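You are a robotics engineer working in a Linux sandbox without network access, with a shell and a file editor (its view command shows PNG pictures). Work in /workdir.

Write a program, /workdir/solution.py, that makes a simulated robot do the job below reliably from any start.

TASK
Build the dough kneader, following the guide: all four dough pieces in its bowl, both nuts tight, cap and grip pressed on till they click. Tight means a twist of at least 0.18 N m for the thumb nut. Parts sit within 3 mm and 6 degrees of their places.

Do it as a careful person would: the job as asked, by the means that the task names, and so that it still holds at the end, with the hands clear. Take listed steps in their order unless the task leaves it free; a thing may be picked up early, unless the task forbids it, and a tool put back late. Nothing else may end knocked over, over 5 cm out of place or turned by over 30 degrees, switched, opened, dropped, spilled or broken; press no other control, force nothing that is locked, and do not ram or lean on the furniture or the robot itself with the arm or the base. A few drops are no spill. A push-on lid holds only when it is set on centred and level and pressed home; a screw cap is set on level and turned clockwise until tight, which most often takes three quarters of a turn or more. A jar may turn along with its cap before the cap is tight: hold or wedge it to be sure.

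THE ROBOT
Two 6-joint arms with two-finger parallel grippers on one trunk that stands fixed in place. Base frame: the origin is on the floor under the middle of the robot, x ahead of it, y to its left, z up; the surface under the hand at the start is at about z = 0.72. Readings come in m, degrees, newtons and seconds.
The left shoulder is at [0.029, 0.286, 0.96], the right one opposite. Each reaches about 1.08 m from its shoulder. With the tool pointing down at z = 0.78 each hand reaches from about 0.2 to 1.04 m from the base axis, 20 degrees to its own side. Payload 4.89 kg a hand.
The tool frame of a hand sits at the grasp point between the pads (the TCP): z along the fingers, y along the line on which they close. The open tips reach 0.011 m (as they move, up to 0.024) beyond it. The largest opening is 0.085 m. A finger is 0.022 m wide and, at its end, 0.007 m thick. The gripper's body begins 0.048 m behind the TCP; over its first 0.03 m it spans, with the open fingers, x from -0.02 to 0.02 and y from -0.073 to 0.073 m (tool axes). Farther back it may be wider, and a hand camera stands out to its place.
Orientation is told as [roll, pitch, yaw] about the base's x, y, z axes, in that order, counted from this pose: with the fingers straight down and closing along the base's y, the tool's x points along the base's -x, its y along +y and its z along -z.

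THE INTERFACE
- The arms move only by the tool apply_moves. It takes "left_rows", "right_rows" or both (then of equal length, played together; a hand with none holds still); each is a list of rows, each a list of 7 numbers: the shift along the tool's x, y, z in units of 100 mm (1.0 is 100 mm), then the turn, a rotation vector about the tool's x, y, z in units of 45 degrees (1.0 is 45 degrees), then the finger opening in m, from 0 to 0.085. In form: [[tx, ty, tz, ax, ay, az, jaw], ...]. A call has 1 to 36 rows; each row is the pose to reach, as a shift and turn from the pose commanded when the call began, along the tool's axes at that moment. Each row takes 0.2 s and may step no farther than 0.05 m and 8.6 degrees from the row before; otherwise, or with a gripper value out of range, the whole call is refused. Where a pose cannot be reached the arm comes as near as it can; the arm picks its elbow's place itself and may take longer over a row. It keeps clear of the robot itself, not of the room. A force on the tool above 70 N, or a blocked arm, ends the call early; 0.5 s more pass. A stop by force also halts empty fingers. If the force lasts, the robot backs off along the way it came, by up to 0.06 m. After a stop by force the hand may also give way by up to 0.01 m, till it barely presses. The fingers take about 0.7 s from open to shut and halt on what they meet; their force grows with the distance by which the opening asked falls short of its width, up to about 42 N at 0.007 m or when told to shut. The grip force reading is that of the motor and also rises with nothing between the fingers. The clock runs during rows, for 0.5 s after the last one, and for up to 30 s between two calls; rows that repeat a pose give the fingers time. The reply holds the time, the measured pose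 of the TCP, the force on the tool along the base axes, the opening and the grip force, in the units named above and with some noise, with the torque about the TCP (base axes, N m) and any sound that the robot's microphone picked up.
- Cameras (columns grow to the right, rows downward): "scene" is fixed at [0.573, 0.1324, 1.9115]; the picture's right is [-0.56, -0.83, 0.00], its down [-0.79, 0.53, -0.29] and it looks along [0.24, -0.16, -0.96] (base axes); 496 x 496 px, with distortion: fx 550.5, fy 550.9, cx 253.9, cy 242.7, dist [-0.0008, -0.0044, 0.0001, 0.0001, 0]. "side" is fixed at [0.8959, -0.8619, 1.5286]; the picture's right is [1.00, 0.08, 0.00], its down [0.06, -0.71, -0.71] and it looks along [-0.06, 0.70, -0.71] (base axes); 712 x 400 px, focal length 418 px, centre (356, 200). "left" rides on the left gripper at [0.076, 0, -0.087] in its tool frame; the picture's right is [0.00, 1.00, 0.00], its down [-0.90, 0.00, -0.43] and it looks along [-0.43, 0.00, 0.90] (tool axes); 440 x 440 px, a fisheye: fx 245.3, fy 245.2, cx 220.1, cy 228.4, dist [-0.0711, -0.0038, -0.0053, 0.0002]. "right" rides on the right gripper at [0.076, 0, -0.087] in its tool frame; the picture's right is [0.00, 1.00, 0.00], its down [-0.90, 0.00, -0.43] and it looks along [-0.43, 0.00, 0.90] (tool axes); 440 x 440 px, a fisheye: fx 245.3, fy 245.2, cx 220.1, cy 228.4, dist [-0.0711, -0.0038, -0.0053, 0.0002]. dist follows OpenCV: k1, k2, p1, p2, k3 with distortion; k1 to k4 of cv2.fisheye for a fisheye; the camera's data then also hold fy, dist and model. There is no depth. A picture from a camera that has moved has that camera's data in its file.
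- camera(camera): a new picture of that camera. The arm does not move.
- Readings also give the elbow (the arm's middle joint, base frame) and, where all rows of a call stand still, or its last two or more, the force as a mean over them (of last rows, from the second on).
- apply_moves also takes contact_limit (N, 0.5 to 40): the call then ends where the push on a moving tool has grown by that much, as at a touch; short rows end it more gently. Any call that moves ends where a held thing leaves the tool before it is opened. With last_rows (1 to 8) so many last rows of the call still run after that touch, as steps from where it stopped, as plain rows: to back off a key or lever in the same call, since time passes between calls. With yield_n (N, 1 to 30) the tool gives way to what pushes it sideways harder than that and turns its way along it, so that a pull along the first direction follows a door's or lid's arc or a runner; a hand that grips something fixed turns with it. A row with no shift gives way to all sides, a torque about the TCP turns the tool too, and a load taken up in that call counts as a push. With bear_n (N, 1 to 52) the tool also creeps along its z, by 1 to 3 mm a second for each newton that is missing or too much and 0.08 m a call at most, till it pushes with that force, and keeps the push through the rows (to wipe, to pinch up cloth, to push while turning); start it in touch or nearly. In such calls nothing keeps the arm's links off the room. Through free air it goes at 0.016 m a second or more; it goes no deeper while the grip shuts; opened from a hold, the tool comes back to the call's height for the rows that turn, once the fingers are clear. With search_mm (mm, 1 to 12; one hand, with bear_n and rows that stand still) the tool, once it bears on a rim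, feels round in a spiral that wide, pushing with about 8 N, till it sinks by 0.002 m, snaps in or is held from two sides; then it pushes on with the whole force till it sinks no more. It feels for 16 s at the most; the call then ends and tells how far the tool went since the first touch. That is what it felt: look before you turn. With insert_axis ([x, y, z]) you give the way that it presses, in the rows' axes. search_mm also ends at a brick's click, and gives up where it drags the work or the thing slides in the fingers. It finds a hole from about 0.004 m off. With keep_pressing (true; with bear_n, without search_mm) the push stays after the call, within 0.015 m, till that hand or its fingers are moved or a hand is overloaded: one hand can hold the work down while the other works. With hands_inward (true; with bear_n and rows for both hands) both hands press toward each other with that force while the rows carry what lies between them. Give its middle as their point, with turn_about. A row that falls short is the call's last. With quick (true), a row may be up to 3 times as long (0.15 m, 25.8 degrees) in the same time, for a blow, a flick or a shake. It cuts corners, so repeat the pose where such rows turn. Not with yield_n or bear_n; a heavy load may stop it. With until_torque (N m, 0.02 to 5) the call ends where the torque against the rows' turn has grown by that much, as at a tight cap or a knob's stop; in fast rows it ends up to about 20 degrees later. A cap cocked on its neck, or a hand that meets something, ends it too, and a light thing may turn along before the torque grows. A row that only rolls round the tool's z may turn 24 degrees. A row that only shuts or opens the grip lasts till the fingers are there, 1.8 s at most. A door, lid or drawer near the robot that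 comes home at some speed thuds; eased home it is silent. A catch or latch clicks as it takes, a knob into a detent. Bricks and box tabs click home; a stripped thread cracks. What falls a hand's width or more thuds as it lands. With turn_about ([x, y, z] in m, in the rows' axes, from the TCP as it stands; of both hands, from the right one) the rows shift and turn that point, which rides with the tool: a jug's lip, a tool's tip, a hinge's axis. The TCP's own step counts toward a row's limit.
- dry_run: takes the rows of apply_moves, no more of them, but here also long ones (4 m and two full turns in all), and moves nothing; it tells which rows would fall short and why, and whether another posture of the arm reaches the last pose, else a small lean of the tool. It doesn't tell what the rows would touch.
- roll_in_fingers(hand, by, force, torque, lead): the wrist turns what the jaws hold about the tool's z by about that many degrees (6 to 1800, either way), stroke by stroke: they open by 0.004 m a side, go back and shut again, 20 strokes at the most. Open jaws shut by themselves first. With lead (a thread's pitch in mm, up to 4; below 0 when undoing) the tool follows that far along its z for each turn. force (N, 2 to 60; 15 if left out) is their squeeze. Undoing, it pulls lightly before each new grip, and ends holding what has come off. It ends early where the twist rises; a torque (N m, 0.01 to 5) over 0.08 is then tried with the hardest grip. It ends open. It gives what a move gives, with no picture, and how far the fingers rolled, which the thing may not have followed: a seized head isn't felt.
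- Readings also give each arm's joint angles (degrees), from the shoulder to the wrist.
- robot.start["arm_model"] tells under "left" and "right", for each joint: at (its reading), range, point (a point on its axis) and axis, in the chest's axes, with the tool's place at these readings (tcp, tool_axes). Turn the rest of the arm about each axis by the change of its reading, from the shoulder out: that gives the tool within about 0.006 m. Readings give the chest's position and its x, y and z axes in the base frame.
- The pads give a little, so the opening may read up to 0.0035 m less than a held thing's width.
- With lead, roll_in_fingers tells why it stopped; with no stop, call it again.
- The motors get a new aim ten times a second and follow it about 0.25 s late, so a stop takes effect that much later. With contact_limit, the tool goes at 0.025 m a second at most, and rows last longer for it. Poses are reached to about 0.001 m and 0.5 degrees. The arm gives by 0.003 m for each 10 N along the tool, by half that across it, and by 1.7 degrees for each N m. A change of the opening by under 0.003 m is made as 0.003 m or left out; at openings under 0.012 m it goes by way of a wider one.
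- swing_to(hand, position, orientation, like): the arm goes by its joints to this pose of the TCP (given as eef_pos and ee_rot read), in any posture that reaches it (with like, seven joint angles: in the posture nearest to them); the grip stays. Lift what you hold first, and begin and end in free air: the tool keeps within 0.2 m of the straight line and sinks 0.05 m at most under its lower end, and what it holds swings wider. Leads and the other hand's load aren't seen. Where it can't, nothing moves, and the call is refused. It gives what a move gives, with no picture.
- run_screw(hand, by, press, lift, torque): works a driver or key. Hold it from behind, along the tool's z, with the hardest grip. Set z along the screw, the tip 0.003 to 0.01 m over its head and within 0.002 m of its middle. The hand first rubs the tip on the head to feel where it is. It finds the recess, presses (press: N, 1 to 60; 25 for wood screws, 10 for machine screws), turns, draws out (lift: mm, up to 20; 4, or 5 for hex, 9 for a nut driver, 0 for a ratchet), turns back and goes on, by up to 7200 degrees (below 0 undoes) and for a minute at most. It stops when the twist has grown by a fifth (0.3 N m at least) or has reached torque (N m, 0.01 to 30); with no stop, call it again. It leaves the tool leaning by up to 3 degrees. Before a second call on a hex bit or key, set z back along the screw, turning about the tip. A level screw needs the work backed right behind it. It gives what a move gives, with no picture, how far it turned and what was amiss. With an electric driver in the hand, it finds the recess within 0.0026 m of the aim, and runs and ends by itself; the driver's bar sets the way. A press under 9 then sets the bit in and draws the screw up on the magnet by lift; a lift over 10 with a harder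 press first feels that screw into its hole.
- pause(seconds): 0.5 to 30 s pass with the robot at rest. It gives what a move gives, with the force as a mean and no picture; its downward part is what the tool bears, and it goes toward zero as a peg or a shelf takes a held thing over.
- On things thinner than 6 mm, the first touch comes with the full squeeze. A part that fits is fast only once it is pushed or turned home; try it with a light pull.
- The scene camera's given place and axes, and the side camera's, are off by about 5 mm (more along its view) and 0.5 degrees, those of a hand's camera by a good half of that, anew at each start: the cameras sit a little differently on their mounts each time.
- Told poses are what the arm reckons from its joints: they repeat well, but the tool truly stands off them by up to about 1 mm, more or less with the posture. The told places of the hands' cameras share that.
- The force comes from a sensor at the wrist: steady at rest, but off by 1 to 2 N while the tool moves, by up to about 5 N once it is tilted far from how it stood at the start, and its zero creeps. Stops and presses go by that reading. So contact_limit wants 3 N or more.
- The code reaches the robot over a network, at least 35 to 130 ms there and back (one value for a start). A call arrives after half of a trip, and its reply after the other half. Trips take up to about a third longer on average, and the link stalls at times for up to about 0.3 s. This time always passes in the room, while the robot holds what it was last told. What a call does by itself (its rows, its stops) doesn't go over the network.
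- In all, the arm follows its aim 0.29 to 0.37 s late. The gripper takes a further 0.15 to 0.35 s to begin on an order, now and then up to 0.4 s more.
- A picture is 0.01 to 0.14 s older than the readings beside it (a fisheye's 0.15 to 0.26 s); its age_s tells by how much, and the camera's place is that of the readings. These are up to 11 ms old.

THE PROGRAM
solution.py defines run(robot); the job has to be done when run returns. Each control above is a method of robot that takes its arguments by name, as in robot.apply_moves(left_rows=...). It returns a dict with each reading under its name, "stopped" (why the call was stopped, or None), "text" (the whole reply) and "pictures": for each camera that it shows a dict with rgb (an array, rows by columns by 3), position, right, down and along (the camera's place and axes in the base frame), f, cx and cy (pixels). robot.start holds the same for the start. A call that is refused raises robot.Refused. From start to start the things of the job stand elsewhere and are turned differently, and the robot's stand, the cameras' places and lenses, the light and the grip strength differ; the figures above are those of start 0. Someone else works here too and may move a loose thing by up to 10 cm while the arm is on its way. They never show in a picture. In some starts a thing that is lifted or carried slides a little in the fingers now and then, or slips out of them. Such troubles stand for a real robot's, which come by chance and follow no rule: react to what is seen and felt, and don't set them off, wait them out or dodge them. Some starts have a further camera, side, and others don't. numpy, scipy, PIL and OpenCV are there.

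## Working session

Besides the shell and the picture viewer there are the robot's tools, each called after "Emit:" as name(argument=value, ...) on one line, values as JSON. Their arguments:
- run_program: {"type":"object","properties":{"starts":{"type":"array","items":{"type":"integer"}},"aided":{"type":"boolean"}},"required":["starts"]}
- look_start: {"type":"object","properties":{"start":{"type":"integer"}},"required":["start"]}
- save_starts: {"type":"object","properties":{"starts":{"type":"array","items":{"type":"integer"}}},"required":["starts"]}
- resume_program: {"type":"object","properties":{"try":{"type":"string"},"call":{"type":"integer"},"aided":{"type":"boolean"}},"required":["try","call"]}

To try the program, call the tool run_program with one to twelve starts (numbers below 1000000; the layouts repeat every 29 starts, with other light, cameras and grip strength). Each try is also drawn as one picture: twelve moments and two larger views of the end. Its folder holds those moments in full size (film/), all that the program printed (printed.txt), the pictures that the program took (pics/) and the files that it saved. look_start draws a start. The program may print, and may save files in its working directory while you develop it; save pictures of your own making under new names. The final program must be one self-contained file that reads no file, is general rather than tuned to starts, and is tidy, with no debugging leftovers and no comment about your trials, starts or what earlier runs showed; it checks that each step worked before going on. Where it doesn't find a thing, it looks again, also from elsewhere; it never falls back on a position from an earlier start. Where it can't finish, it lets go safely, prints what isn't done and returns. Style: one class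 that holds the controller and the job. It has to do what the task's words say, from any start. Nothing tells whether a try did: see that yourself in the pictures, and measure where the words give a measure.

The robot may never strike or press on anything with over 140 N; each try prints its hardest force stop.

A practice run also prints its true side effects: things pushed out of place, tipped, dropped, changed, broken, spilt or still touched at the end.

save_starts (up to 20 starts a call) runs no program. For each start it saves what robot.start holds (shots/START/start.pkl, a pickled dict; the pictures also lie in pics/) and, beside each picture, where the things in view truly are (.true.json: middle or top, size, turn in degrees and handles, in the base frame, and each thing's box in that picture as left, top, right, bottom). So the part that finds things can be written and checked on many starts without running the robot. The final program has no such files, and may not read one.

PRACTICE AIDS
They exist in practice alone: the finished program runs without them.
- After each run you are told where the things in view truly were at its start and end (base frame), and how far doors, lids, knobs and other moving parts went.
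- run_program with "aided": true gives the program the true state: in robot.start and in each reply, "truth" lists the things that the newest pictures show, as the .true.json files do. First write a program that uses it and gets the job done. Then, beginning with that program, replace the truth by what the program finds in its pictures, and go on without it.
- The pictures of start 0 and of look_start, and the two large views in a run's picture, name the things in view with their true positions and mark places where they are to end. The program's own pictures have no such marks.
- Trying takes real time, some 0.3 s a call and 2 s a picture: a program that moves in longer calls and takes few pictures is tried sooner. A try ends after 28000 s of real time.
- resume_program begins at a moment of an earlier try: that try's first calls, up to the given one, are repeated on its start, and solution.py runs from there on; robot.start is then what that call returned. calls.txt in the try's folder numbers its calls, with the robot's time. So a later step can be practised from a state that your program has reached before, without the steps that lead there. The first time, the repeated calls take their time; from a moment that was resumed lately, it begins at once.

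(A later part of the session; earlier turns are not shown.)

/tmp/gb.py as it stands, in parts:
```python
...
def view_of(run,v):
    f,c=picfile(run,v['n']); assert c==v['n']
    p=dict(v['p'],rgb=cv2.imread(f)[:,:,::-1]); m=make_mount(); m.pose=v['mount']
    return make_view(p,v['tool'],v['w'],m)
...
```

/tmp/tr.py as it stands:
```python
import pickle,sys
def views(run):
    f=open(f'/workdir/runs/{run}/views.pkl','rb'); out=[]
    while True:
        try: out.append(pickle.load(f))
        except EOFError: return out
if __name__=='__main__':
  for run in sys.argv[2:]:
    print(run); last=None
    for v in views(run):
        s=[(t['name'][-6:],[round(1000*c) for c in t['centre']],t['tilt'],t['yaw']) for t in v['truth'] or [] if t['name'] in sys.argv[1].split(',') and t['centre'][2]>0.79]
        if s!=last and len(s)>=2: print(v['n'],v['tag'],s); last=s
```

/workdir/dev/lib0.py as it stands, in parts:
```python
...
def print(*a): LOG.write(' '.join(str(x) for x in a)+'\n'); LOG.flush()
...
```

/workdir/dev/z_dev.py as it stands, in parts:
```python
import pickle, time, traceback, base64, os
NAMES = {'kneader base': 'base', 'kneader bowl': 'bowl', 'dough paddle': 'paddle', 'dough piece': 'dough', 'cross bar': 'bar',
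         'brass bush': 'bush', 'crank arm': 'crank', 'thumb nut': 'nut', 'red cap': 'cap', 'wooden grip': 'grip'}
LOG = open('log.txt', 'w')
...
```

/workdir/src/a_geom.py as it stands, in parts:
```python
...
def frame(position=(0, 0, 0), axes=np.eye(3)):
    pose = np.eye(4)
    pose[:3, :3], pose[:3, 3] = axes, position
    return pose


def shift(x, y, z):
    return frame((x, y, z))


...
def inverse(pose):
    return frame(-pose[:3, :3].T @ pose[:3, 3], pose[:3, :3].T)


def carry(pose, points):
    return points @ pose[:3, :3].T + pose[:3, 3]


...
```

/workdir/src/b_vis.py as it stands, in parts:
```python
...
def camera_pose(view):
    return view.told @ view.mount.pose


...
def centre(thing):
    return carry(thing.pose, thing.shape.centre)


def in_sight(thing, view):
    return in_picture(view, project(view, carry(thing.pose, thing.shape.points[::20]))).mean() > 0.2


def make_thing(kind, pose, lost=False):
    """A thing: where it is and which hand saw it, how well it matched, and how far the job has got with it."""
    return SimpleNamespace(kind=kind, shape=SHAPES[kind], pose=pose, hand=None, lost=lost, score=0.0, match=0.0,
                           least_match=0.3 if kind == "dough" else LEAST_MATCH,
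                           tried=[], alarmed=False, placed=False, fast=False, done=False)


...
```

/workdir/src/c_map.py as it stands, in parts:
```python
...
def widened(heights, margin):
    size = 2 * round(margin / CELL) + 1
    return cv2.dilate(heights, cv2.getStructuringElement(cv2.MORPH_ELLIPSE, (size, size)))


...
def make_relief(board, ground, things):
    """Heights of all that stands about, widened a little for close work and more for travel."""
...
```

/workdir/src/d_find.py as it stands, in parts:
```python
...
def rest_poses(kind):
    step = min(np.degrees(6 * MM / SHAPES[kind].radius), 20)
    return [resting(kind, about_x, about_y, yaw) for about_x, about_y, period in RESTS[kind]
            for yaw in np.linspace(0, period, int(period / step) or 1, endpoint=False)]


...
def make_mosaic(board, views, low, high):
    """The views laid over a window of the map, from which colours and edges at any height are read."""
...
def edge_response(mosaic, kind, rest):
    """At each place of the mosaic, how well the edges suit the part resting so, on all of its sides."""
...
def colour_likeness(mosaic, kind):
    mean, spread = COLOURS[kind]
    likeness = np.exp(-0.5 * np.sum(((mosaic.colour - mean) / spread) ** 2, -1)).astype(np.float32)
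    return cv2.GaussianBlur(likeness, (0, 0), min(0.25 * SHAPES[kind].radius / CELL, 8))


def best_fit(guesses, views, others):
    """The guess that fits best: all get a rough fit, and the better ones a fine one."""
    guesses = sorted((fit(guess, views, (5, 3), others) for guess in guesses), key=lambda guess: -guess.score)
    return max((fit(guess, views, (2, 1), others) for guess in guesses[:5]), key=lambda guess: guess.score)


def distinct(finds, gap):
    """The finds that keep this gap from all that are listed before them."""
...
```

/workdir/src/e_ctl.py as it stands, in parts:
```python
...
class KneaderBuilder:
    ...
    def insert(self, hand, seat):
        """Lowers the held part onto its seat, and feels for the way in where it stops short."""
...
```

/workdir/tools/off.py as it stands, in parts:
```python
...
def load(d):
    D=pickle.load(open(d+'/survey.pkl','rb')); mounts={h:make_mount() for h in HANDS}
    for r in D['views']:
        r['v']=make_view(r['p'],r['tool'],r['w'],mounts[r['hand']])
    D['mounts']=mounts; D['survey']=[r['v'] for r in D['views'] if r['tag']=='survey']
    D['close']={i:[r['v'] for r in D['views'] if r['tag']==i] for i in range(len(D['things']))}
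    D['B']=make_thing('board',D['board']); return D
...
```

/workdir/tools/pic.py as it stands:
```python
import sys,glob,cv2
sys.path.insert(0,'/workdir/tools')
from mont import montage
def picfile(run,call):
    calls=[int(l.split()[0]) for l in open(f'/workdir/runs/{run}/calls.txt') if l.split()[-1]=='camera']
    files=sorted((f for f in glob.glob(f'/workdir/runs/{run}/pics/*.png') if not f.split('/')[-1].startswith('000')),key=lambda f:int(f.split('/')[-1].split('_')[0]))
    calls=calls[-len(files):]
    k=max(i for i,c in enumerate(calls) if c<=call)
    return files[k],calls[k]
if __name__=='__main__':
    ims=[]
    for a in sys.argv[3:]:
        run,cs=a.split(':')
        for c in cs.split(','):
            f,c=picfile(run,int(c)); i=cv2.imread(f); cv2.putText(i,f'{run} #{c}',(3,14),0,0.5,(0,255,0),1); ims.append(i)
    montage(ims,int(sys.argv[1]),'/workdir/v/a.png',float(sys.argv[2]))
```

```bash
cd /workdir; cat /tmp/o3.py; cat /tmp/gb.py; cat /tmp/o1.py; cat tools/full.py; ls runs
```

```text
import sys; sys.path.insert(0,'/tmp')
from gb import *
run='021_start70'
V=views(run)
board=make_thing('board',V[25]['board'])
def mk(S):
    out=[]
    for v in S:
        v=dict(v); v['mount']=[u for u in V if u['hand']==v['hand']][-1]['mount']; out.append(view_of(run,v))
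    return out
first=mk(V[:20])
area=(-0.38,-0.68),(0.3,0.68)
bg=make_mosaic(board,first,*area)
t=make_thing('grip',shift(0.927,0.401,0.72)); loc=carry(inverse(board.pose),centre(t))
known=[make_thing(k,p) for k,p,pl,l,h in V[-1]['things'][:-1]]
ims=[]
for lo,hi in ((595,604),(623,672),(696,745)):
    S=[v for v in V if lo<v['n']<=hi]
    for share in (0,0.7,1.0):
        mos=make_mosaic(board,mk(S),*area)
        for level in range(0,12): mos.layers[level]=edge_layer(mos,level)-share*edge_layer(bg,level)
        taken = make_relief(board, BARE_GROUND - FLOOR, known).near[mos.window] > 0.008
        like=colour_likeness(mos,'grip')
        R=np.array([edge_response(mos,'grip',r) for r in rest_poses('grip')]).max(0)
        rating=R*(0.25+like)*~taken
        if lo==696: ims.append(np.clip(rating*900,0,255).astype(np.uint8))
        near=np.linalg.norm(mos.floor[...,:2]-loc[:2],axis=-1)<0.008
        out=[]; true=rating[near].max()
        for k in range(60):
            p=np.unravel_index(rating.argmax(),rating.shape)
            if rating[p]<=true: break
            out.append(round(float(rating[p]),2)); rating[np.linalg.norm(mos.floor-mos.floor[p],axis=-1)<0.022]=0
        print(lo,len(S),share,'true',R[near].max().round(2),true.round(3),'rank',len(out),out[:5],flush=True)
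cv2.imwrite('/workdir/v/a.png',np.vstack(ims))
import sys; sys.path.insert(0,'/workdir/tools'); sys.path.insert(0,'/tmp')
from full import *
from tr import views
from pic import picfile
def view_of(run,v):
    f,c=picfile(run,v['n']); assert c==v['n']
    p=dict(v['p'],rgb=cv2.imread(f)[:,:,::-1]); m=make_mount(); m.pose=v['mount']
    return make_view(p,v['tool'],v['w'],m)
if __name__=='__main__':
  for run in sys.argv[1:]:
    for v in views(run):
        if v['tag']!='check_hold': continue
        T=[(make_thing(k,p),pl,l,h) for k,p,pl,l,h in v['things']]
        base=T[0][0]
        if np.linalg.norm((v['tool'][:3,3]-centre(base))[:2])>0.13: continue
        held=make_thing(v['held'],v['tool']@v['in_hand']); view=view_of(run,v)
        out=[]
        for off in ((0,0),(0.012,0.012),(-0.03,0.02),(0.05,-0.05)):
            S=shift(*off,0)
            firm=[make_thing(t.kind,S@t.pose) for t,pl,l,h in T if pl and not h and t.kind in FIRM]
            b=make_thing('base',S@base.pose); c=centre(b)
            fit(b,[view],(4,2),[held],np.eye(6)[:,[0,1,5]],give=(0.003,0.005),riders=firm)
            out.append(f'{b.match:.2f}/{np.linalg.norm(centre(b)-c)*1000:.1f}')
        print(run,v['n'],v['held'],*out,flush=True)
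import sys; sys.path.insert(0,'/tmp')
from gb import *
run='021_start60'
V=views(run)
board=make_thing('board',V[25]['board'])
print(board.pose.round(3))
vs=[view_of(run,v) for v in V[:20]]
for v in vs: pass
mos=make_mosaic(board,vs,*WORK_AREA)
# picture of mosaic
tot=0;w=1e-6
for v in vs:
    c,wt=laid_flat(mos,v,0.02); tot=tot+wt[...,None]*c; w=w+wt
im=(tot/w[...,None]).clip(0,255).astype(np.uint8)[:,:,::-1]
cv2.imwrite('/workdir/v/a.png',cv2.resize(im,None,fx=2.5,fy=2.5))
known=[make_thing(k,p) for k,p,pl,l,h in V[21]['things'][:4]]
for f in search(mos,'dough',known,10): print(centre(f).round(3),round(f.match,2),round(f.rating,2),round(f.score))
T=[t for t in V[21]['truth']]
t=make_thing('dough',shift(0.750,-0.008,0.729)); 
loc=carry(inverse(board.pose),centre(t)); cell=map_cells(loc); print(loc)
i,j=cell[0]-mos.window[0].start,cell[1]-mos.window[1].start
print(i,j,mos.colour[i,j],colour_likeness(mos,'dough')[i,j], edge_response(mos,'dough',rest_poses('dough')[0])[i-3:i+4,j-3:j+4].round(2))
import sys,pickle,json,glob,time,numpy as np,cv2
sys.path.insert(0,'/workdir/tools')
from mont import montage
import os
src=''.join(open(f).read() for f in sorted(glob.glob('/workdir/src/*.py')))
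name=f'fullsrc{os.getpid()}'
open(f'/tmp/{name}.py','w').write(src); sys.path.insert(0,'/tmp')
exec(f'from {name} import *')
M=sys.modules[name]
import atexit; atexit.register(lambda: os.remove(f'/tmp/{name}.py'))
def tool_of(r,h): return frame(r[h+'_eef_pos'],Rotation.from_euler('xyz',r[h+'_ee_rot'],degrees=True).as_matrix())@TOOL_DOWN
def draw(view,things,scale=2,box=None,others=True):
    im=cv2.resize(view.image.clip(0,255).astype(np.uint8)[:,:,::-1],None,fx=scale,fy=scale,interpolation=cv2.INTER_CUBIC)
    for t in things:
        sh=outline(t,camera_pose(view)[:3,3],[o for o in things if o is not t and o.kind!='board'] if others else ())
        if len(sh)==0: continue
        px=project(view,carry(t.pose,t.shape.points[sh])); px=px[in_picture(view,px)]
        for p in (px+.5)*scale-.5: 
            im[int(round(p[1])),int(round(p[0]))]=(0,255,0)
            if scale<=2: im[int(round(p[1]))+1,int(round(p[0]))]=(0,255,0)
    if box is not None:
        c=(project(view,box[0])*scale).astype(int); r=box[1]
        im=cv2.copyMakeBorder(im,r,r,r,r,0); c=np.clip(c,0,440*scale); im=im[c[1]:c[1]+2*r,c[0]:c[0]+2*r]
    return im
003_start1
004_start3
005_start24
005_start5
006_start3
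007_start3
008_start3
009_start3
010_start3
011_start29
011_start30
012_start29
012_start30
012_start31
012_start34
012_start36
012_start38
012_start40
012_start43
012_start44
012_start52
012_start53
012_start55
013_start0
013_start11
013_start3
013_start7
014_start0
014_start11
014_start26
014_start3
014_start5
014_start7
015_start3
016_start3
017_start3
018_start30
018_start34
018_start36
018_start55
019_start36
019_start55
020_start30
020_start34
020_start38
020_start43
020_start44
020_start53
021_start60
021_start62
021_start64
021_start66
021_start68
021_start70
022_start68
023_start68
024_start68
025_start68
026_start68
027_start68
028_start68
029_start68
```

```bash
mkdir -p /tmp/t && cd /tmp/t && cat > /tmp/o4.py <<'E'
import sys; sys.path.insert(0,'/tmp')
from gb import *
run='021_start70'
V=views(run)
board=make_thing('board',V[25]['board'])
def mk(S):
    out=[]
    for v in S:
        v=dict(v); v['mount']=[u for u in V if u['hand']==v['hand']][-1]['mount']; out.append(view_of(run,v))
    return out
first=mk(V[:20])
area=(-0.38,-0.68),(0.3,0.68)
bg=make_mosaic(board,first,*area)
t=make_thing('grip',shift(0.927,0.401,0.72)); loc=carry(inverse(board.pose),centre(t))
known=[make_thing(k,p) for k,p,pl,l,h in V[-1]['things'][:-1]]
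ims=[]
R0=np.array([edge_response(bg,'grip',r) for r in rest_poses('grip')]).clip(0)
D0=np.array([widened(r,4*MM) for r in R0])
def rank(rating,mos):
    rating=rating.copy()
    near=np.linalg.norm(mos.floor[...,:2]-loc[:2],axis=-1)<0.008
    out=[]; true=rating[near].max(); rating[np.linalg.norm(mos.floor[...,:2]-loc[:2],axis=-1)<0.022]=0
    best=rating.max()
    for k in range(60):
        p=np.unravel_index(rating.argmax(),rating.shape)
        if rating[p]<=true: break
        out.append(round(float(rating[p]),2)); rating[np.linalg.norm(mos.floor-mos.floor[p],axis=-1)<0.022]=0
    return f'{true:.3f}/{best:.3f} rank {len(out)}'
for lo,hi in ((595,604),(623,672),(696,745)):
    S=[v for v in V if lo<v['n']<=hi]
    mos=make_mosaic(board,mk(S),*area)
    taken = make_relief(board, BARE_GROUND - FLOOR, known).near[mos.window] > 0.008
    like=colour_likeness(mos,'grip')
    R=np.array([edge_response(mos,'grip',r) for r in rest_poses('grip')])
    for name,resp in (('plain',R.max(0)),('per rest',(R-D0).max(0)),('max',R.max(0)-D0.max(0)),('max.7',R.max(0)-0.7*D0.max(0))):
        print(lo,len(S),name,'|',rank(resp*(0.25+like)*~taken,mos),'|',rank(resp*(0.6+like)*~taken,mos),'|',rank(resp*~taken,mos),flush=True)
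        if lo==623 and name in('plain','max'): ims.append(np.clip(resp*~taken*600,0,255).astype(np.uint8))
cv2.imwrite('/workdir/v/a.png',np.vstack(ims))
E
OMP_NUM_THREADS=1 python /tmp/o4.py
```

```text
595 4 plain | 0.128/0.204 rank 10 | 0.254/0.289 rank 3 | 0.360/0.368 rank 1
595 4 per rest | 0.128/0.192 rank 7 | 0.254/0.271 rank 1 | 0.360/0.351 rank 0
595 4 max | 0.110/0.183 rank 8 | 0.219/0.259 rank 4 | 0.310/0.299 rank 0
595 4 max.7 | 0.116/0.185 rank 9 | 0.229/0.262 rank 3 | 0.325/0.320 rank 0
623 20 plain | 0.096/0.179 rank 14 | 0.202/0.244 rank 10 | 0.302/0.343 rank 7
623 20 per rest | 0.096/0.121 rank 1 | 0.202/0.166 rank 0 | 0.302/0.228 rank 0
623 20 max | 0.080/0.071 rank 0 | 0.168/0.141 rank 0 | 0.252/0.217 rank 0
623 20 max.7 | 0.085/0.086 rank 1 | 0.178/0.163 rank 0 | 0.267/0.251 rank 0
696 20 plain | 0.169/0.180 rank 1 | 0.311/0.251 rank 0 | 0.406/0.294 rank 0
696 20 per rest | 0.169/0.090 rank 0 | 0.311/0.187 rank 0 | 0.406/0.276 rank 0
696 20 max | 0.148/0.060 rank 0 | 0.273/0.122 rank 0 | 0.356/0.177 rank 0
696 20 max.7 | 0.155/0.073 rank 0 | 0.285/0.147 rank 0 | 0.371/0.212 rank 0
```

```bash
cd /tmp/t && cat > /tmp/o5.py <<'E'
import sys; sys.path.insert(0,'/tmp')
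from gb import *
NAMES = {'kneader base': 'base', 'kneader bowl': 'bowl', 'dough paddle': 'paddle', 'dough piece': 'dough', 'cross bar': 'bar',
         'brass bush': 'bush', 'crank arm': 'crank', 'thumb nut': 'nut', 'red cap': 'cap', 'wooden grip': 'grip'}
def cands(mosaic, kind, known, places=4, tries=7):
    board = mosaic.board
    taken = make_relief(board, BARE_GROUND - FLOOR, known).near[mosaic.window] > 0.008
    likeness = colour_likeness(mosaic, kind)
    rests = rest_poses(kind)
    responses = np.array([edge_response(mosaic, kind, rest).astype(np.float16) for rest in rests])
    R=responses.max(0).astype(np.float32)
    rating = R * (0.4 + likeness) * ~taken
    finds = []
    for _ in range(places):
        peak = np.unravel_index(rating.argmax(), rating.shape)
        if rating[peak] <= 0: break
        apart = np.linalg.norm(mosaic.floor - mosaic.floor[peak], axis=-1)
        nearby, spots, guesses = responses[:, apart < 4 * CELL], mosaic.floor[apart < 4 * CELL], []
        for k in np.argsort(-nearby.max(1)):
            pose = board.pose @ frame(spots[nearby[k].argmax()]) @ rests[k]
            if len(guesses) < tries and all(np.trace(pose[:3, :3].T @ other.pose[:3, :3]) < 2.55 for other in guesses):
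                guesses.append(make_thing(kind, pose))
        views = sorted((view for view in mosaic.views if in_sight(guesses[0], view)),
                       key=lambda view: np.linalg.norm(camera_pose(view)[:3, 3] - centre(guesses[0])))[:5]
        if views:
            f=best_fit(guesses, views, known); f.R=float(R[peak]); f.like=float(likeness[peak]); f.nv=len(views); finds.append(f)
        rating[apart < 0.022] = 0
    return finds
for run in sys.argv[1:]:
    V=views(run)
    n=next(i for i,v in enumerate(V) if not all(t[3] for t in v['things']))
    board=make_thing('board',V[n]['board'])
    vs=[]
    for v in V[:n]:
        v=dict(v); v['mount']=([u for u in V[n:] if u['hand']==v['hand']] or [v])[0]['mount']; vs.append(view_of(run,v))
    T=[]
    for v in V[:n]:
        for t in v['truth'] or []:
            if t['name'] in NAMES: T.append((NAMES[t['name']],np.array(t['centre'])))
    mos=make_mosaic(board,vs,*WORK_AREA); known=[]; out=[]
    for kind in dict.fromkeys(SEARCH_ORDER):
        k=SEARCH_ORDER.count(kind)
        F=cands(mos,kind,known,k+(5 if SHAPES[kind].radius<0.03 else 2))
        for f in F:
            d=min([np.linalg.norm((c-centre(f))[:2]) for kk,c in T if kk==kind] or [9])
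            out.append(dict(run=run,kind=kind,d=d,R=f.R,like=f.like,match=f.match,score=f.score,nv=f.nv,c=centre(f),loc=carry(inverse(board.pose),centre(f))))
            f.d=d
        known+=distinct(sorted([f for f in F if f.d<(0.008 if SHAPES[kind].radius<0.03 else 0.025)],key=lambda f:-f.score),0.02)[:k]
    pickle.dump(out,open(f'/tmp/t/c_{run}.pkl','wb')); print(run,n,len(known),flush=True)
E
export OMP_NUM_THREADS=1
(timeout 560 python /tmp/o5.py 021_start60 021_start62 021_start64 020_start30 020_start34 018_start36 012_start29 > a.txt 2>&1 &
timeout 560 python /tmp/o5.py 021_start66 021_start68 021_start70 020_start38 020_start43 020_start44 020_start53 018_start55 > b.txt 2>&1; wait); cat a.txt b.txt
```

```text
021_start60 20 14
021_start62 20 14
021_start64 20 14
020_start30 20 14
020_start34 20 14
Traceback (most recent call last):
  File "/tmp/o5.py", line 31, in <module>
    n=next(i for i,v in enumerate(V) if not all(t[3] for t in v['things']))
StopIteration
021_start66 20 14
021_start68 20 14
021_start70 20 14
020_start38 20 13
020_start43 20 14
020_start44 20 14
020_start53 20 14
Traceback (most recent call last):
  File "/tmp/o5.py", line 31, in <module>
    n=next(i for i,v in enumerate(V) if not all(t[3] for t in v['things']))
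StopIteration
```

```bash
cd /tmp/t && cat > /tmp/o6.py <<'E'
import pickle,glob,numpy as np
D=[x for f in sorted(glob.glob('/tmp/t/c_*.pkl')) for x in pickle.load(open(f,'rb'))]
small=('dough','nut','bush','cap','grip')
for x in D: x['true']=x['d']<(0.012 if x['kind'] in small else 0.025)
F={'old':lambda x:x['match']*(0.25+x['like']),'m*R*(.25+l)':lambda x:x['match']*x['R']*(0.25+x['like']),'m*R*(.5+l)':lambda x:x['match']*x['R']*(0.5+x['like']),
 'm*R*(1+l)':lambda x:x['match']*x['R']*(1+x['like']),'R*(.5+l)':lambda x:x['R']*(0.5+x['like']),'m*(.5+l)':lambda x:x['match']*(.5+x['like']),
 'sqrtscore':lambda x:np.sqrt(max(x['score'],0))*(0.5+x['like']),'score*R':lambda x:max(x['score'],0)**.5*x['R']*(0.5+x['like'])}
for name,f in F.items():
    print(name)
    for kind in ('base','bowl','bar','paddle','dough','crank','nut','bush','cap','grip'):
        r=[]
        for run in sorted({x['run'] for x in D}):
            S=[x for x in D if x['run']==run and x['kind']==kind]
            T=sorted([f(x) for x in S if x['true']],reverse=True)[:{'dough':4,'nut':2}.get(kind,1)]; N=[f(x) for x in S if not x['true'] and x['d']>0.03]
            r.append(round(max(N+[0])/max(min(T),1e-3),2) if T else 9)
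        print('  ',kind,sorted(r)[::-1][:5])
for x in D:
    if x['run'] in('021_start60','020_start38') and x['kind'] in('dough','grip','nut') : print(x['run'],x['kind'],x['true'],*[f'{k} {x[k]:.2f}' for k in('d','R','like','match','score','nv')],x['loc'].round(2))
E
python /tmp/o6.py
```

```text
old
   base [np.float64(0.42), np.float64(0.29), np.float64(0.0), np.float64(0.0), np.float64(0.0)]
   bowl [np.float64(0.19), np.float64(0.18), np.float64(0.18), np.float64(0.17), np.float64(0.15)]
   bar [np.float64(0.8), np.float64(0.78), np.float64(0.76), np.float64(0.74), np.float64(0.72)]
   paddle [9, np.float64(0.32), np.float64(0.32), np.float64(0.29), np.float64(0.29)]
   dough [np.float64(0.99), np.float64(0.72), np.float64(0.69), np.float64(0.58), np.float64(0.55)]
   crank [np.float64(0.51), np.float64(0.46), np.float64(0.46), np.float64(0.44), np.float64(0.43)]
   nut [np.float64(0.82), np.float64(0.68), np.float64(0.6), np.float64(0.54), np.float64(0.48)]
   bush [np.float64(0.45), np.float64(0.36), np.float64(0.32), np.float64(0.27), np.float64(0.25)]
   cap [np.float64(0.63), np.float64(0.55), np.float64(0.54), np.float64(0.53), np.float64(0.52)]
   grip [np.float64(0.79), np.float64(0.73), np.float64(0.71), np.float64(0.7), np.float64(0.69)]
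m*R*(.25+l)
   base [np.float64(0.17), np.float64(0.09), np.float64(0.0), np.float64(0.0), np.float64(0.0)]
   bowl [np.float64(0.05), np.float64(0.04), np.float64(0.04), np.float64(0.03), np.float64(0.03)]
   bar [np.float64(0.46), np.float64(0.39), np.float64(0.34), np.float64(0.34), np.float64(0.3)]
   paddle [9, np.float64(0.36), np.float64(0.35), np.float64(0.33), np.float64(0.28)]
   dough [np.float64(0.87), np.float64(0.66), np.float64(0.47), np.float64(0.46), np.float64(0.42)]
   crank [np.float64(0.47), np.float64(0.45), np.float64(0.41), np.float64(0.32), np.float64(0.31)]
   nut [np.float64(1.08), np.float64(0.91), np.float64(0.69), np.float64(0.63), np.float64(0.63)]
   bush [np.float64(0.46), np.float64(0.39), np.float64(0.25), np.float64(0.18), np.float64(0.14)]
   cap [np.float64(1.01), np.float64(0.67), np.float64(0.66), np.float64(0.57), np.float64(0.53)]
   grip [np.float64(0.45), np.float64(0.45), np.float64(0.39), np.float64(0.35), np.float64(0.3)]
m*R*(.5+l)
   base [np.float64(0.16), np.float64(0.08), np.float64(0.0), np.float64(0.0), np.float64(0.0)]
   bowl [np.float64(0.05), np.float64(0.04), np.float64(0.04), np.float64(0.03), np.float64(0.03)]
   bar [np.float64(0.44), np.float64(0.38), np.float64(0.33), np.float64(0.32), np.float64(0.29)]
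   paddle [9, np.float64(0.38), np.float64(0.37), np.float64(0.36), np.float64(0.3)]
   dough [np.float64(0.84), np.float64(0.67), np.float64(0.53), np.float64(0.49), np.float64(0.46)]
   crank [np.float64(0.48), np.float64(0.47), np.float64(0.43), np.float64(0.34), np.float64(0.33)]
   nut [np.float64(1.19), np.float64(1.05), np.float64(0.75), np.float64(0.75), np.float64(0.67)]
   bush [np.float64(0.52), np.float64(0.45), np.float64(0.31), np.float64(0.25), np.float64(0.18)]
   cap [np.float64(1.51), np.float64(1.0), np.float64(0.79), np.float64(0.79), np.float64(0.76)]
   grip [np.float64(0.51), np.float64(0.49), np.float64(0.44), np.float64(0.37), np.float64(0.3)]
m*R*(1+l)
   base [np.float64(0.16), np.float64(0.08), np.float64(0.0), np.float64(0.0), np.float64(0.0)]
   bowl [np.float64(0.05), np.float64(0.04), np.float64(0.04), np.float64(0.03), np.float64(0.03)]
   bar [np.float64(0.46), np.float64(0.36), np.float64(0.31), np.float64(0.31), np.float64(0.3)]
   paddle [9, np.float64(0.41), np.float64(0.39), np.float64(0.39), np.float64(0.33)]
   dough [np.float64(0.81), np.float64(0.69), np.float64(0.61), np.float64(0.59), np.float64(0.53)]
   crank [np.float64(0.52), np.float64(0.46), np.float64(0.46), np.float64(0.36), np.float64(0.36)]
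   nut [np.float64(1.31), np.float64(1.2), np.float64(0.88), np.float64(0.82), np.float64(0.77)]
   bush [np.float64(0.59), np.float64(0.5), np.float64(0.39), np.float64(0.33), np.float64(0.22)]
   cap [np.float64(2.11), np.float64(1.4), np.float64(1.1), np.float64(1.08), np.float64(1.03)]
   grip [np.float64(0.65), np.float64(0.62), np.float64(0.44), np.float64(0.38), np.float64(0.36)]
R*(.5+l)
   base [0.42, 0.37, 0.0, 0.0, 0.0]
   bowl [0.24, 0.22, 0.2, 0.19, 0.18]
   bar [0.82, 0.58, 0.55, 0.54, 0.54]
   paddle [9, 0.98, 0.96, 0.89, 0.82]
   dough [0.99, 0.89, 0.63, 0.59, 0.58]
   crank [0.98, 0.81, 0.79, 0.76, 0.69]
   nut [1.27, 1.21, 1.17, 1.06, 1.06]
   bush [0.91, 0.68, 0.54, 0.39, 0.34]
   cap [1.42, 0.97, 0.88, 0.83, 0.78]
   grip [0.81, 0.73, 0.7, 0.66, 0.6]
m*(.5+l)
   base [np.float64(0.41), np.float64(0.27), np.float64(0.0), np.float64(0.0), np.float64(0.0)]
   bowl [np.float64(0.19), np.float64(0.19), np.float64(0.18), np.float64(0.17), np.float64(0.15)]
   bar [np.float64(0.77), np.float64(0.75), np.float64(0.72), np.float64(0.71), np.float64(0.69)]
   paddle [9, np.float64(0.33), np.float64(0.32), np.float64(0.32), np.float64(0.31)]
   dough [np.float64(0.96), np.float64(0.72), np.float64(0.7), np.float64(0.63), np.float64(0.61)]
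   crank [np.float64(0.5), np.float64(0.49), np.float64(0.49), np.float64(0.45), np.float64(0.45)]
   nut [np.float64(0.9), np.float64(0.78), np.float64(0.6), np.float64(0.59), np.float64(0.56)]
   bush [np.float64(0.52), np.float64(0.41), np.float64(0.38), np.float64(0.34), np.float64(0.32)]
   cap [np.float64(0.65), np.float64(0.59), np.float64(0.58), np.float64(0.58), np.float64(0.57)]
   grip [np.float64(0.77), np.float64(0.71), np.float64(0.68), np.float64(0.67), np.float64(0.63)]
sqrtscore
   base [np.float64(0.0), np.float64(0.0), np.float64(0.0), np.float64(0.0), np.float64(0.0)]
   bowl [np.float64(0.0), np.float64(0.0), np.float64(0.0), np.float64(0.0), np.float64(0.0)]
   bar [np.float64(0.79), np.float64(0.78), np.float64(0.78), np.float64(0.74), np.float64(0.73)]
   paddle [9, np.float64(0.0), np.float64(0.0), np.float64(0.0), np.float64(0.0)]
   dough [np.float64(0.39), np.float64(0.39), np.float64(0.33), np.float64(0.28), np.float64(0.28)]
   crank [np.float64(0.39), np.float64(0.36), np.float64(0.35), np.float64(0.3), np.float64(0.3)]
   nut [np.float64(0.67), np.float64(0.53), np.float64(0.47), np.float64(0.47), np.float64(0.45)]
   bush [np.float64(0.44), np.float64(0.27), np.float64(0.26), np.float64(0.25), np.float64(0.24)]
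   cap [np.float64(0.49), np.float64(0.47), np.float64(0.46), np.float64(0.45), np.float64(0.44)]
   grip [np.float64(0.57), np.float64(0.5), np.float64(0.5), np.float64(0.49), np.float64(0.36)]
score*R
   base [np.float64(0.0), np.float64(0.0), np.float64(0.0), np.float64(0.0), np.float64(0.0)]
   bowl [np.float64(0.0), np.float64(0.0), np.float64(0.0), np.float64(0.0), np.float64(0.0)]
   bar [np.float64(0.42), np.float64(0.39), np.float64(0.35), np.float64(0.34), np.float64(0.29)]
   paddle [9, np.float64(0.0), np.float64(0.0), np.float64(0.0), np.float64(0.0)]
   dough [np.float64(0.4), np.float64(0.34), np.float64(0.27), np.float64(0.23), np.float64(0.22)]
   crank [np.float64(0.35), np.float64(0.28), np.float64(0.26), np.float64(0.25), np.float64(0.24)]
   nut [np.float64(0.71), np.float64(0.68), np.float64(0.66), np.float64(0.51), np.float64(0.5)]
   bush [np.float64(0.38), np.float64(0.3), np.float64(0.23), np.float64(0.17), np.float64(0.14)]
   cap [np.float64(1.2), np.float64(0.83), np.float64(0.73), np.float64(0.68), np.float64(0.67)]
   grip [np.float64(0.33), np.float64(0.28), np.float64(0.27), np.float64(0.25), np.float64(0.22)]
020_start38 dough True d 0.00 R 0.67 like 0.68 match 0.71 score 213.32 nv 5.00 [-0.09  0.23  0.02]
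020_start38 dough True d 0.00 R 0.56 like 0.78 match 0.72 score 218.79 nv 5.00 [-0.18  0.26  0.02]
020_start38 dough True d 0.00 R 0.56 like 0.75 match 0.70 score 202.72 nv 5.00 [-0.18  0.04  0.02]
020_start38 dough True d 0.00 R 0.53 like 0.78 match 0.69 score 214.00 nv 5.00 [-0.18  0.39  0.02]
020_start38 dough False d 0.20 R 0.42 like 0.43 match 0.49 score 21.61 nv 1.00 [-0.31  0.54  0.02]
020_start38 dough False d 0.18 R 0.36 like 0.54 match 0.45 score 18.07 nv 1.00 [-0.31  0.52  0.02]
020_start38 nut True d 0.00 R 0.36 like 0.89 match 0.59 score 186.31 nv 5.00 [ 0.14 -0.43  0.02]
020_start38 nut True d 0.00 R 0.33 like 0.91 match 0.59 score 187.62 nv 5.00 [ 0.14 -0.38  0.02]
020_start38 nut False d 0.36 R 0.38 like 0.69 match 0.22 score -15.25 nv 5.00 [-0.09 -0.1   0.02]
020_start38 nut False d 0.14 R 0.31 like 0.45 match 0.27 score 10.92 nv 5.00 [ 0.09 -0.25  0.02]
020_start38 nut False d 0.17 R 0.44 like 0.15 match 0.40 score 28.17 nv 5.00 [ 0.   -0.29  0.01]
020_start38 nut False d 0.19 R 0.29 like 0.42 match 0.37 score 70.00 nv 5.00 [ 0.08 -0.2   0.02]
020_start38 nut True d 0.00 R 0.23 like 0.61 match 0.34 score 47.81 nv 5.00 [ 0.14 -0.38  0.02]
020_start38 grip True d 0.00 R 0.30 like 0.69 match 0.46 score 111.12 nv 5.00 [0.06 0.49 0.01]
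020_start38 grip False d 0.95 R 0.20 like 0.76 match 0.29 score 24.64 nv 5.00 [ 0.01 -0.46  0.01]
020_start38 grip False d 0.26 R 0.17 like 0.88 match 0.27 score 8.84 nv 5.00 [-0.19  0.43  0.01]
020_start38 grip False d 0.94 R 0.17 like 0.84 match 0.28 score 15.76 nv 5.00 [-0.02 -0.45  0.01]
020_start38 grip False d 0.96 R 0.13 like 0.93 match 0.21 score -20.63 nv 5.00 [-0.07 -0.46  0.01]
020_start38 grip False d 0.95 R 0.19 like 0.50 match 0.22 score -19.02 nv 5.00 [ 0.05 -0.46  0.01]
021_start60 dough True d 0.00 R 0.74 like 0.60 match 0.73 score 207.64 nv 5.00 [-0.21  0.32  0.02]
021_start60 dough True d 0.00 R 0.43 like 0.55 match 0.66 score 195.67 nv 5.00 [-0.18  0.22  0.02]
021_start60 dough True d 0.00 R 0.38 like 0.65 match 0.49 score 117.41 nv 5.00 [-0.12  0.34  0.02]
021_start60 dough True d 0.00 R 0.33 like 0.52 match 0.47 score 108.48 nv 5.00 [-0.07  0.14  0.02]
021_start60 dough False d 0.24 R 0.29 like 0.64 match 0.40 score 12.97 nv 1.00 [-0.31  0.54  0.02]
021_start60 dough False d 0.22 R 0.28 like 0.62 match 0.41 score 13.98 nv 1.00 [-0.31  0.52  0.02]
021_start60 nut True d 0.00 R 0.48 like 0.56 match 0.67 score 254.63 nv 5.00 [ 0.09 -0.39  0.02]
021_start60 nut True d 0.00 R 0.34 like 0.66 match 0.47 score 123.34 nv 5.00 [ 0.19 -0.26  0.01]
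021_start60 nut False d 0.13 R 0.45 like 0.23 match 0.42 score 39.97 nv 5.00 [ 0.   -0.29  0.01]
021_start60 nut False d 0.10 R 0.31 like 0.37 match 0.32 score 25.09 nv 5.00 [ 0.09 -0.25  0.02]
021_start60 nut False d 0.12 R 0.33 like 0.31 match 0.33 score 34.12 nv 5.00 [ 0.09 -0.2   0.02]
021_start60 nut False d 0.35 R 0.42 like 0.00 match 0.30 score 43.09 nv 5.00 [-0.24 -0.3   0.01]
021_start60 nut False d 0.96 R 0.34 like 0.00 match 0.27 score 2.33 nv 1.00 [-0.31  0.56  0.01]
021_start60 grip True d 0.00 R 0.29 like 0.39 match 0.51 score 140.61 nv 5.00 [0.05 0.43 0.02]
021_start60 grip False d 0.89 R 0.20 like 0.53 match 0.27 score 9.06 nv 5.00 [-0.02 -0.46  0.01]
021_start60 grip False d 0.89 R 0.19 like 0.50 match 0.24 score -7.32 nv 5.00 [ 0.02 -0.46  0.01]
021_start60 grip False d 0.36 R 0.34 like 0.04 match 0.36 score 16.80 nv 2.00 [-0.29  0.54  0.01]
021_start60 grip False d 0.89 R 0.14 like 0.67 match 0.24 score -3.08 nv 5.00 [-0.06 -0.45  0.01]
021_start60 grip False d 0.35 R 0.33 like 0.05 match 0.25 score -0.14 nv 1.00 [-0.29  0.52  0.02]
```

```bash
cd /tmp/t && python - <<'E'
import pickle,glob
for f in sorted(glob.glob('/tmp/t/c_*.pkl')):
    D=pickle.load(open(f,'rb'))
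    for x in D:
        if x['kind']=='paddle': print(x['run'],*[f'{k} {x[k]:.3f}' for k in('d','R','like','match','score','nv')],x['loc'].round(2))
E
grep found /workdir/runs/020_start38/log.txt | head -14
```

```text
020_start30 d 0.001 R 0.368 like 0.831 match 0.551 score 778.012 nv 5.000 [ 0.09 -0.23  0.08]
020_start30 d 0.289 R 0.458 like 0.543 match 0.216 score -75.558 nv 5.000 [-0.09  0.    0.07]
020_start30 d 0.305 R 0.407 like 0.612 match 0.192 score -130.802 nv 5.000 [-0.09  0.02  0.07]
020_start34 d 0.001 R 0.448 like 0.816 match 0.546 score 758.725 nv 5.000 [ 0.1  -0.22  0.08]
020_start34 d 0.124 R 0.414 like 0.523 match 0.188 score -132.464 nv 5.000 [-0.02 -0.27  0.06]
020_start34 d 0.135 R 0.419 like 0.479 match 0.183 score -149.219 nv 5.000 [-0.02 -0.3   0.06]
020_start38 d 0.303 R 0.463 like 0.560 match 0.194 score -132.532 nv 5.000 [-0.09  0.02  0.07]
020_start38 d 0.284 R 0.486 like 0.501 match 0.188 score -146.728 nv 5.000 [-0.09 -0.    0.07]
020_start38 d 0.141 R 0.454 like 0.547 match 0.217 score -76.123 nv 5.000 [-0.02 -0.3   0.07]
020_start43 d 0.001 R 0.332 like 0.869 match 0.562 score 873.862 nv 5.000 [ 0.09 -0.23  0.08]
020_start43 d 0.475 R 0.446 like 0.475 match 0.177 score -169.087 nv 5.000 [-0.17  0.17  0.07]
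020_start43 d 0.442 R 0.437 like 0.478 match 0.176 score -168.048 nv 5.000 [-0.16  0.13  0.07]
020_start44 d 0.002 R 0.392 like 0.842 match 0.466 score 563.658 nv 5.000 [ 0.1  -0.23  0.08]
020_start44 d 0.113 R 0.437 like 0.487 match 0.203 score -102.649 nv 5.000 [-0.01 -0.28  0.07]
020_start44 d 0.119 R 0.409 like 0.523 match 0.192 score -124.904 nv 5.000 [-0.01 -0.29  0.07]
020_start53 d 0.001 R 0.373 like 0.878 match 0.548 score 773.810 nv 5.000 [ 0.09 -0.23  0.08]
020_start53 d 0.304 R 0.376 like 0.564 match 0.211 score -88.817 nv 5.000 [-0.08  0.02  0.07]
020_start53 d 0.278 R 0.361 like 0.575 match 0.189 score -139.123 nv 5.000 [-0.08 -0.01  0.07]
021_start60 d 0.001 R 0.379 like 0.867 match 0.463 score 539.851 nv 5.000 [ 0.1  -0.23  0.08]
021_start60 d 0.130 R 0.385 like 0.532 match 0.163 score -187.485 nv 5.000 [-0.02 -0.28  0.06]
021_start60 d 0.118 R 0.391 like 0.501 match 0.175 score -150.167 nv 5.000 [-0.02 -0.25  0.06]
021_start62 d 0.002 R 0.347 like 0.938 match 0.525 score 729.701 nv 5.000 [ 0.09 -0.23  0.08]
021_start62 d 0.141 R 0.281 like 0.835 match 0.182 score -157.493 nv 5.000 [-0.05 -0.22  0.02]
021_start62 d 0.537 R 0.363 like 0.494 match 0.190 score -149.988 nv 5.000 [-0.17  0.25  0.08]
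021_start64 d 0.002 R 0.414 like 0.860 match 0.507 score 659.211 nv 5.000 [ 0.09 -0.22  0.08]
021_start64 d 0.125 R 0.379 like 0.508 match 0.148 score -241.882 nv 5.000 [-0.02 -0.27  0.07]
021_start64 d 0.334 R 0.382 like 0.497 match 0.174 score -151.502 nv 5.000 [-0.09  0.06  0.02]
021_start66 d 0.002 R 0.357 like 0.878 match 0.437 score 487.643 nv 5.000 [ 0.09 -0.23  0.08]
021_start66 d 0.509 R 0.395 like 0.612 match 0.181 score -160.375 nv 5.000 [-0.17  0.21  0.08]
021_start66 d 0.285 R 0.420 like 0.536 match 0.171 score -181.224 nv 5.000 [-0.08 -0.    0.07]
021_start68 d 0.001 R 0.385 like 0.890 match 0.524 score 700.771 nv 5.000 [ 0.09 -0.22  0.08]
021_start68 d 0.280 R 0.434 like 0.453 match 0.195 score -118.534 nv 5.000 [-0.08 -0.01  0.07]
021_start68 d 0.324 R 0.430 like 0.449 match 0.204 score -80.214 nv 5.000 [-0.08  0.05  0.07]
021_start70 d 0.002 R 0.402 like 0.897 match 0.511 score 678.698 nv 5.000 [ 0.09 -0.23  0.08]
021_start70 d 0.136 R 0.381 like 0.519 match 0.150 score -233.565 nv 5.000 [-0.02 -0.29  0.06]
021_start70 d 0.144 R 0.368 like 0.523 match 0.149 score -231.186 nv 5.000 [-0.02 -0.31  0.07]
  found base 0.50 [871.8 -50.0 799.7] 0 
  found bowl 0.57 [917.4 211.1 769.7] 1 
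  found bar 0.67 [872.6 -339.6 735.7] 0 
  found paddle 0.48 [968.0 -274.5 798.1] 0 
  found dough 0.72 [696.0 213.5 739.6] 6 
  found dough 0.70 [697.8 -14.5 740.6] 2 
  found dough 0.69 [697.4 337.9 739.9] 2 
  found dough 0.71 [779.4 177.7 743.6] 2 
  found crank 0.55 [755.2 -173.1 747.6] 5 
  found nut 0.59 [1017.3 -430.9 739.3] 2 
  found nut 0.59 [1011.5 -483.9 738.7] 1 
  found bush 0.56 [708.6 -535.5 731.3] 2 
  found cap 0.62 [729.1 -410.6 737.3] 2 
  found grip 0.46 [933.1 435.5 732.7] 84 
```

```bash
cd /workdir/runs; for r in 012_* 018_* 019_* 020_* 021_*; do [ -f $r/log.txt ] && awk -v r=$r '/> pick/{p=$0; n=0} /^   # /{n++; last=$0} /> (insert|set_down|check_hold)/{ph=$2} /> pick/{ph="pick"} /slipped out/{print r, p, ph, "calls", n, substr(last,1,70)}' $r/log.txt; done | cut -c1-170
```

```text
019_start36   > pick left dough check_hold calls 10    # 207 482s left=22 contact_limit=5 [831.0 -132.3 841.0] [10.5, -17.
020_start34   > pick left dough pick calls 6    # 251 582s left=5 contact_limit=20 [770.6 233.2 768.3] [0.0, 0.0, -
020_start44   > pick right bush insert calls 7    # 408 1254s right=20 [724.1 -218.9 925.8] [-0.3, 0.0, 62.9] F [-0.1
020_start44   > pick left grip set_down calls 7    # 572 1620s left=20 [681.6 336.7 892.2] [0.0, -11.7, 71.1] F [-0.8,
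021_start60   > pick left dough pick calls 7    # 147 353s left=5 contact_limit=20 [611.4 173.5 759.5] [0.0, 0.0, -
021_start60   > pick left dough pick calls 7    # 198 457s left=5 contact_limit=20 [645.6 71.3 769.6] [-0.4, -0.1, 
021_start60   > pick left dough pick calls 7    # 248 561s left=5 contact_limit=20 [698.6 191.5 769.7] [0.5, 0.1, -
021_start60   > pick right nut set_down calls 7    # 441 994s right=16 [1006.7 -411.5 829.1] [14.8, -6.7, -9.4] F [-1.
021_start68   > pick right bar insert calls 7    # 237 542s right=20 [339.3 -750.0 859.0] [-0.8, -0.1, -135.2] F [0.
021_start70   > pick left dough pick calls 7    # 173 391s left=5 contact_limit=20 [595.7 185.5 767.2] [-0.1, -0.3,
021_start70   > pick left dough pick calls 7    # 195 432s left=5 contact_limit=20 [593.8 184.4 768.9] [-0.2, -0.4,
021_start70   > pick left dough pick calls 7    # 324 722s left=5 contact_limit=20 [647.0 168.2 768.6] [-0.1, 0.3, 
021_start70   > pick left grip set_down calls 7    # 595 1647s left=20 [846.4 275.7 935.4] [-0.1, 40.0, 52.8] F [2.9, 
```

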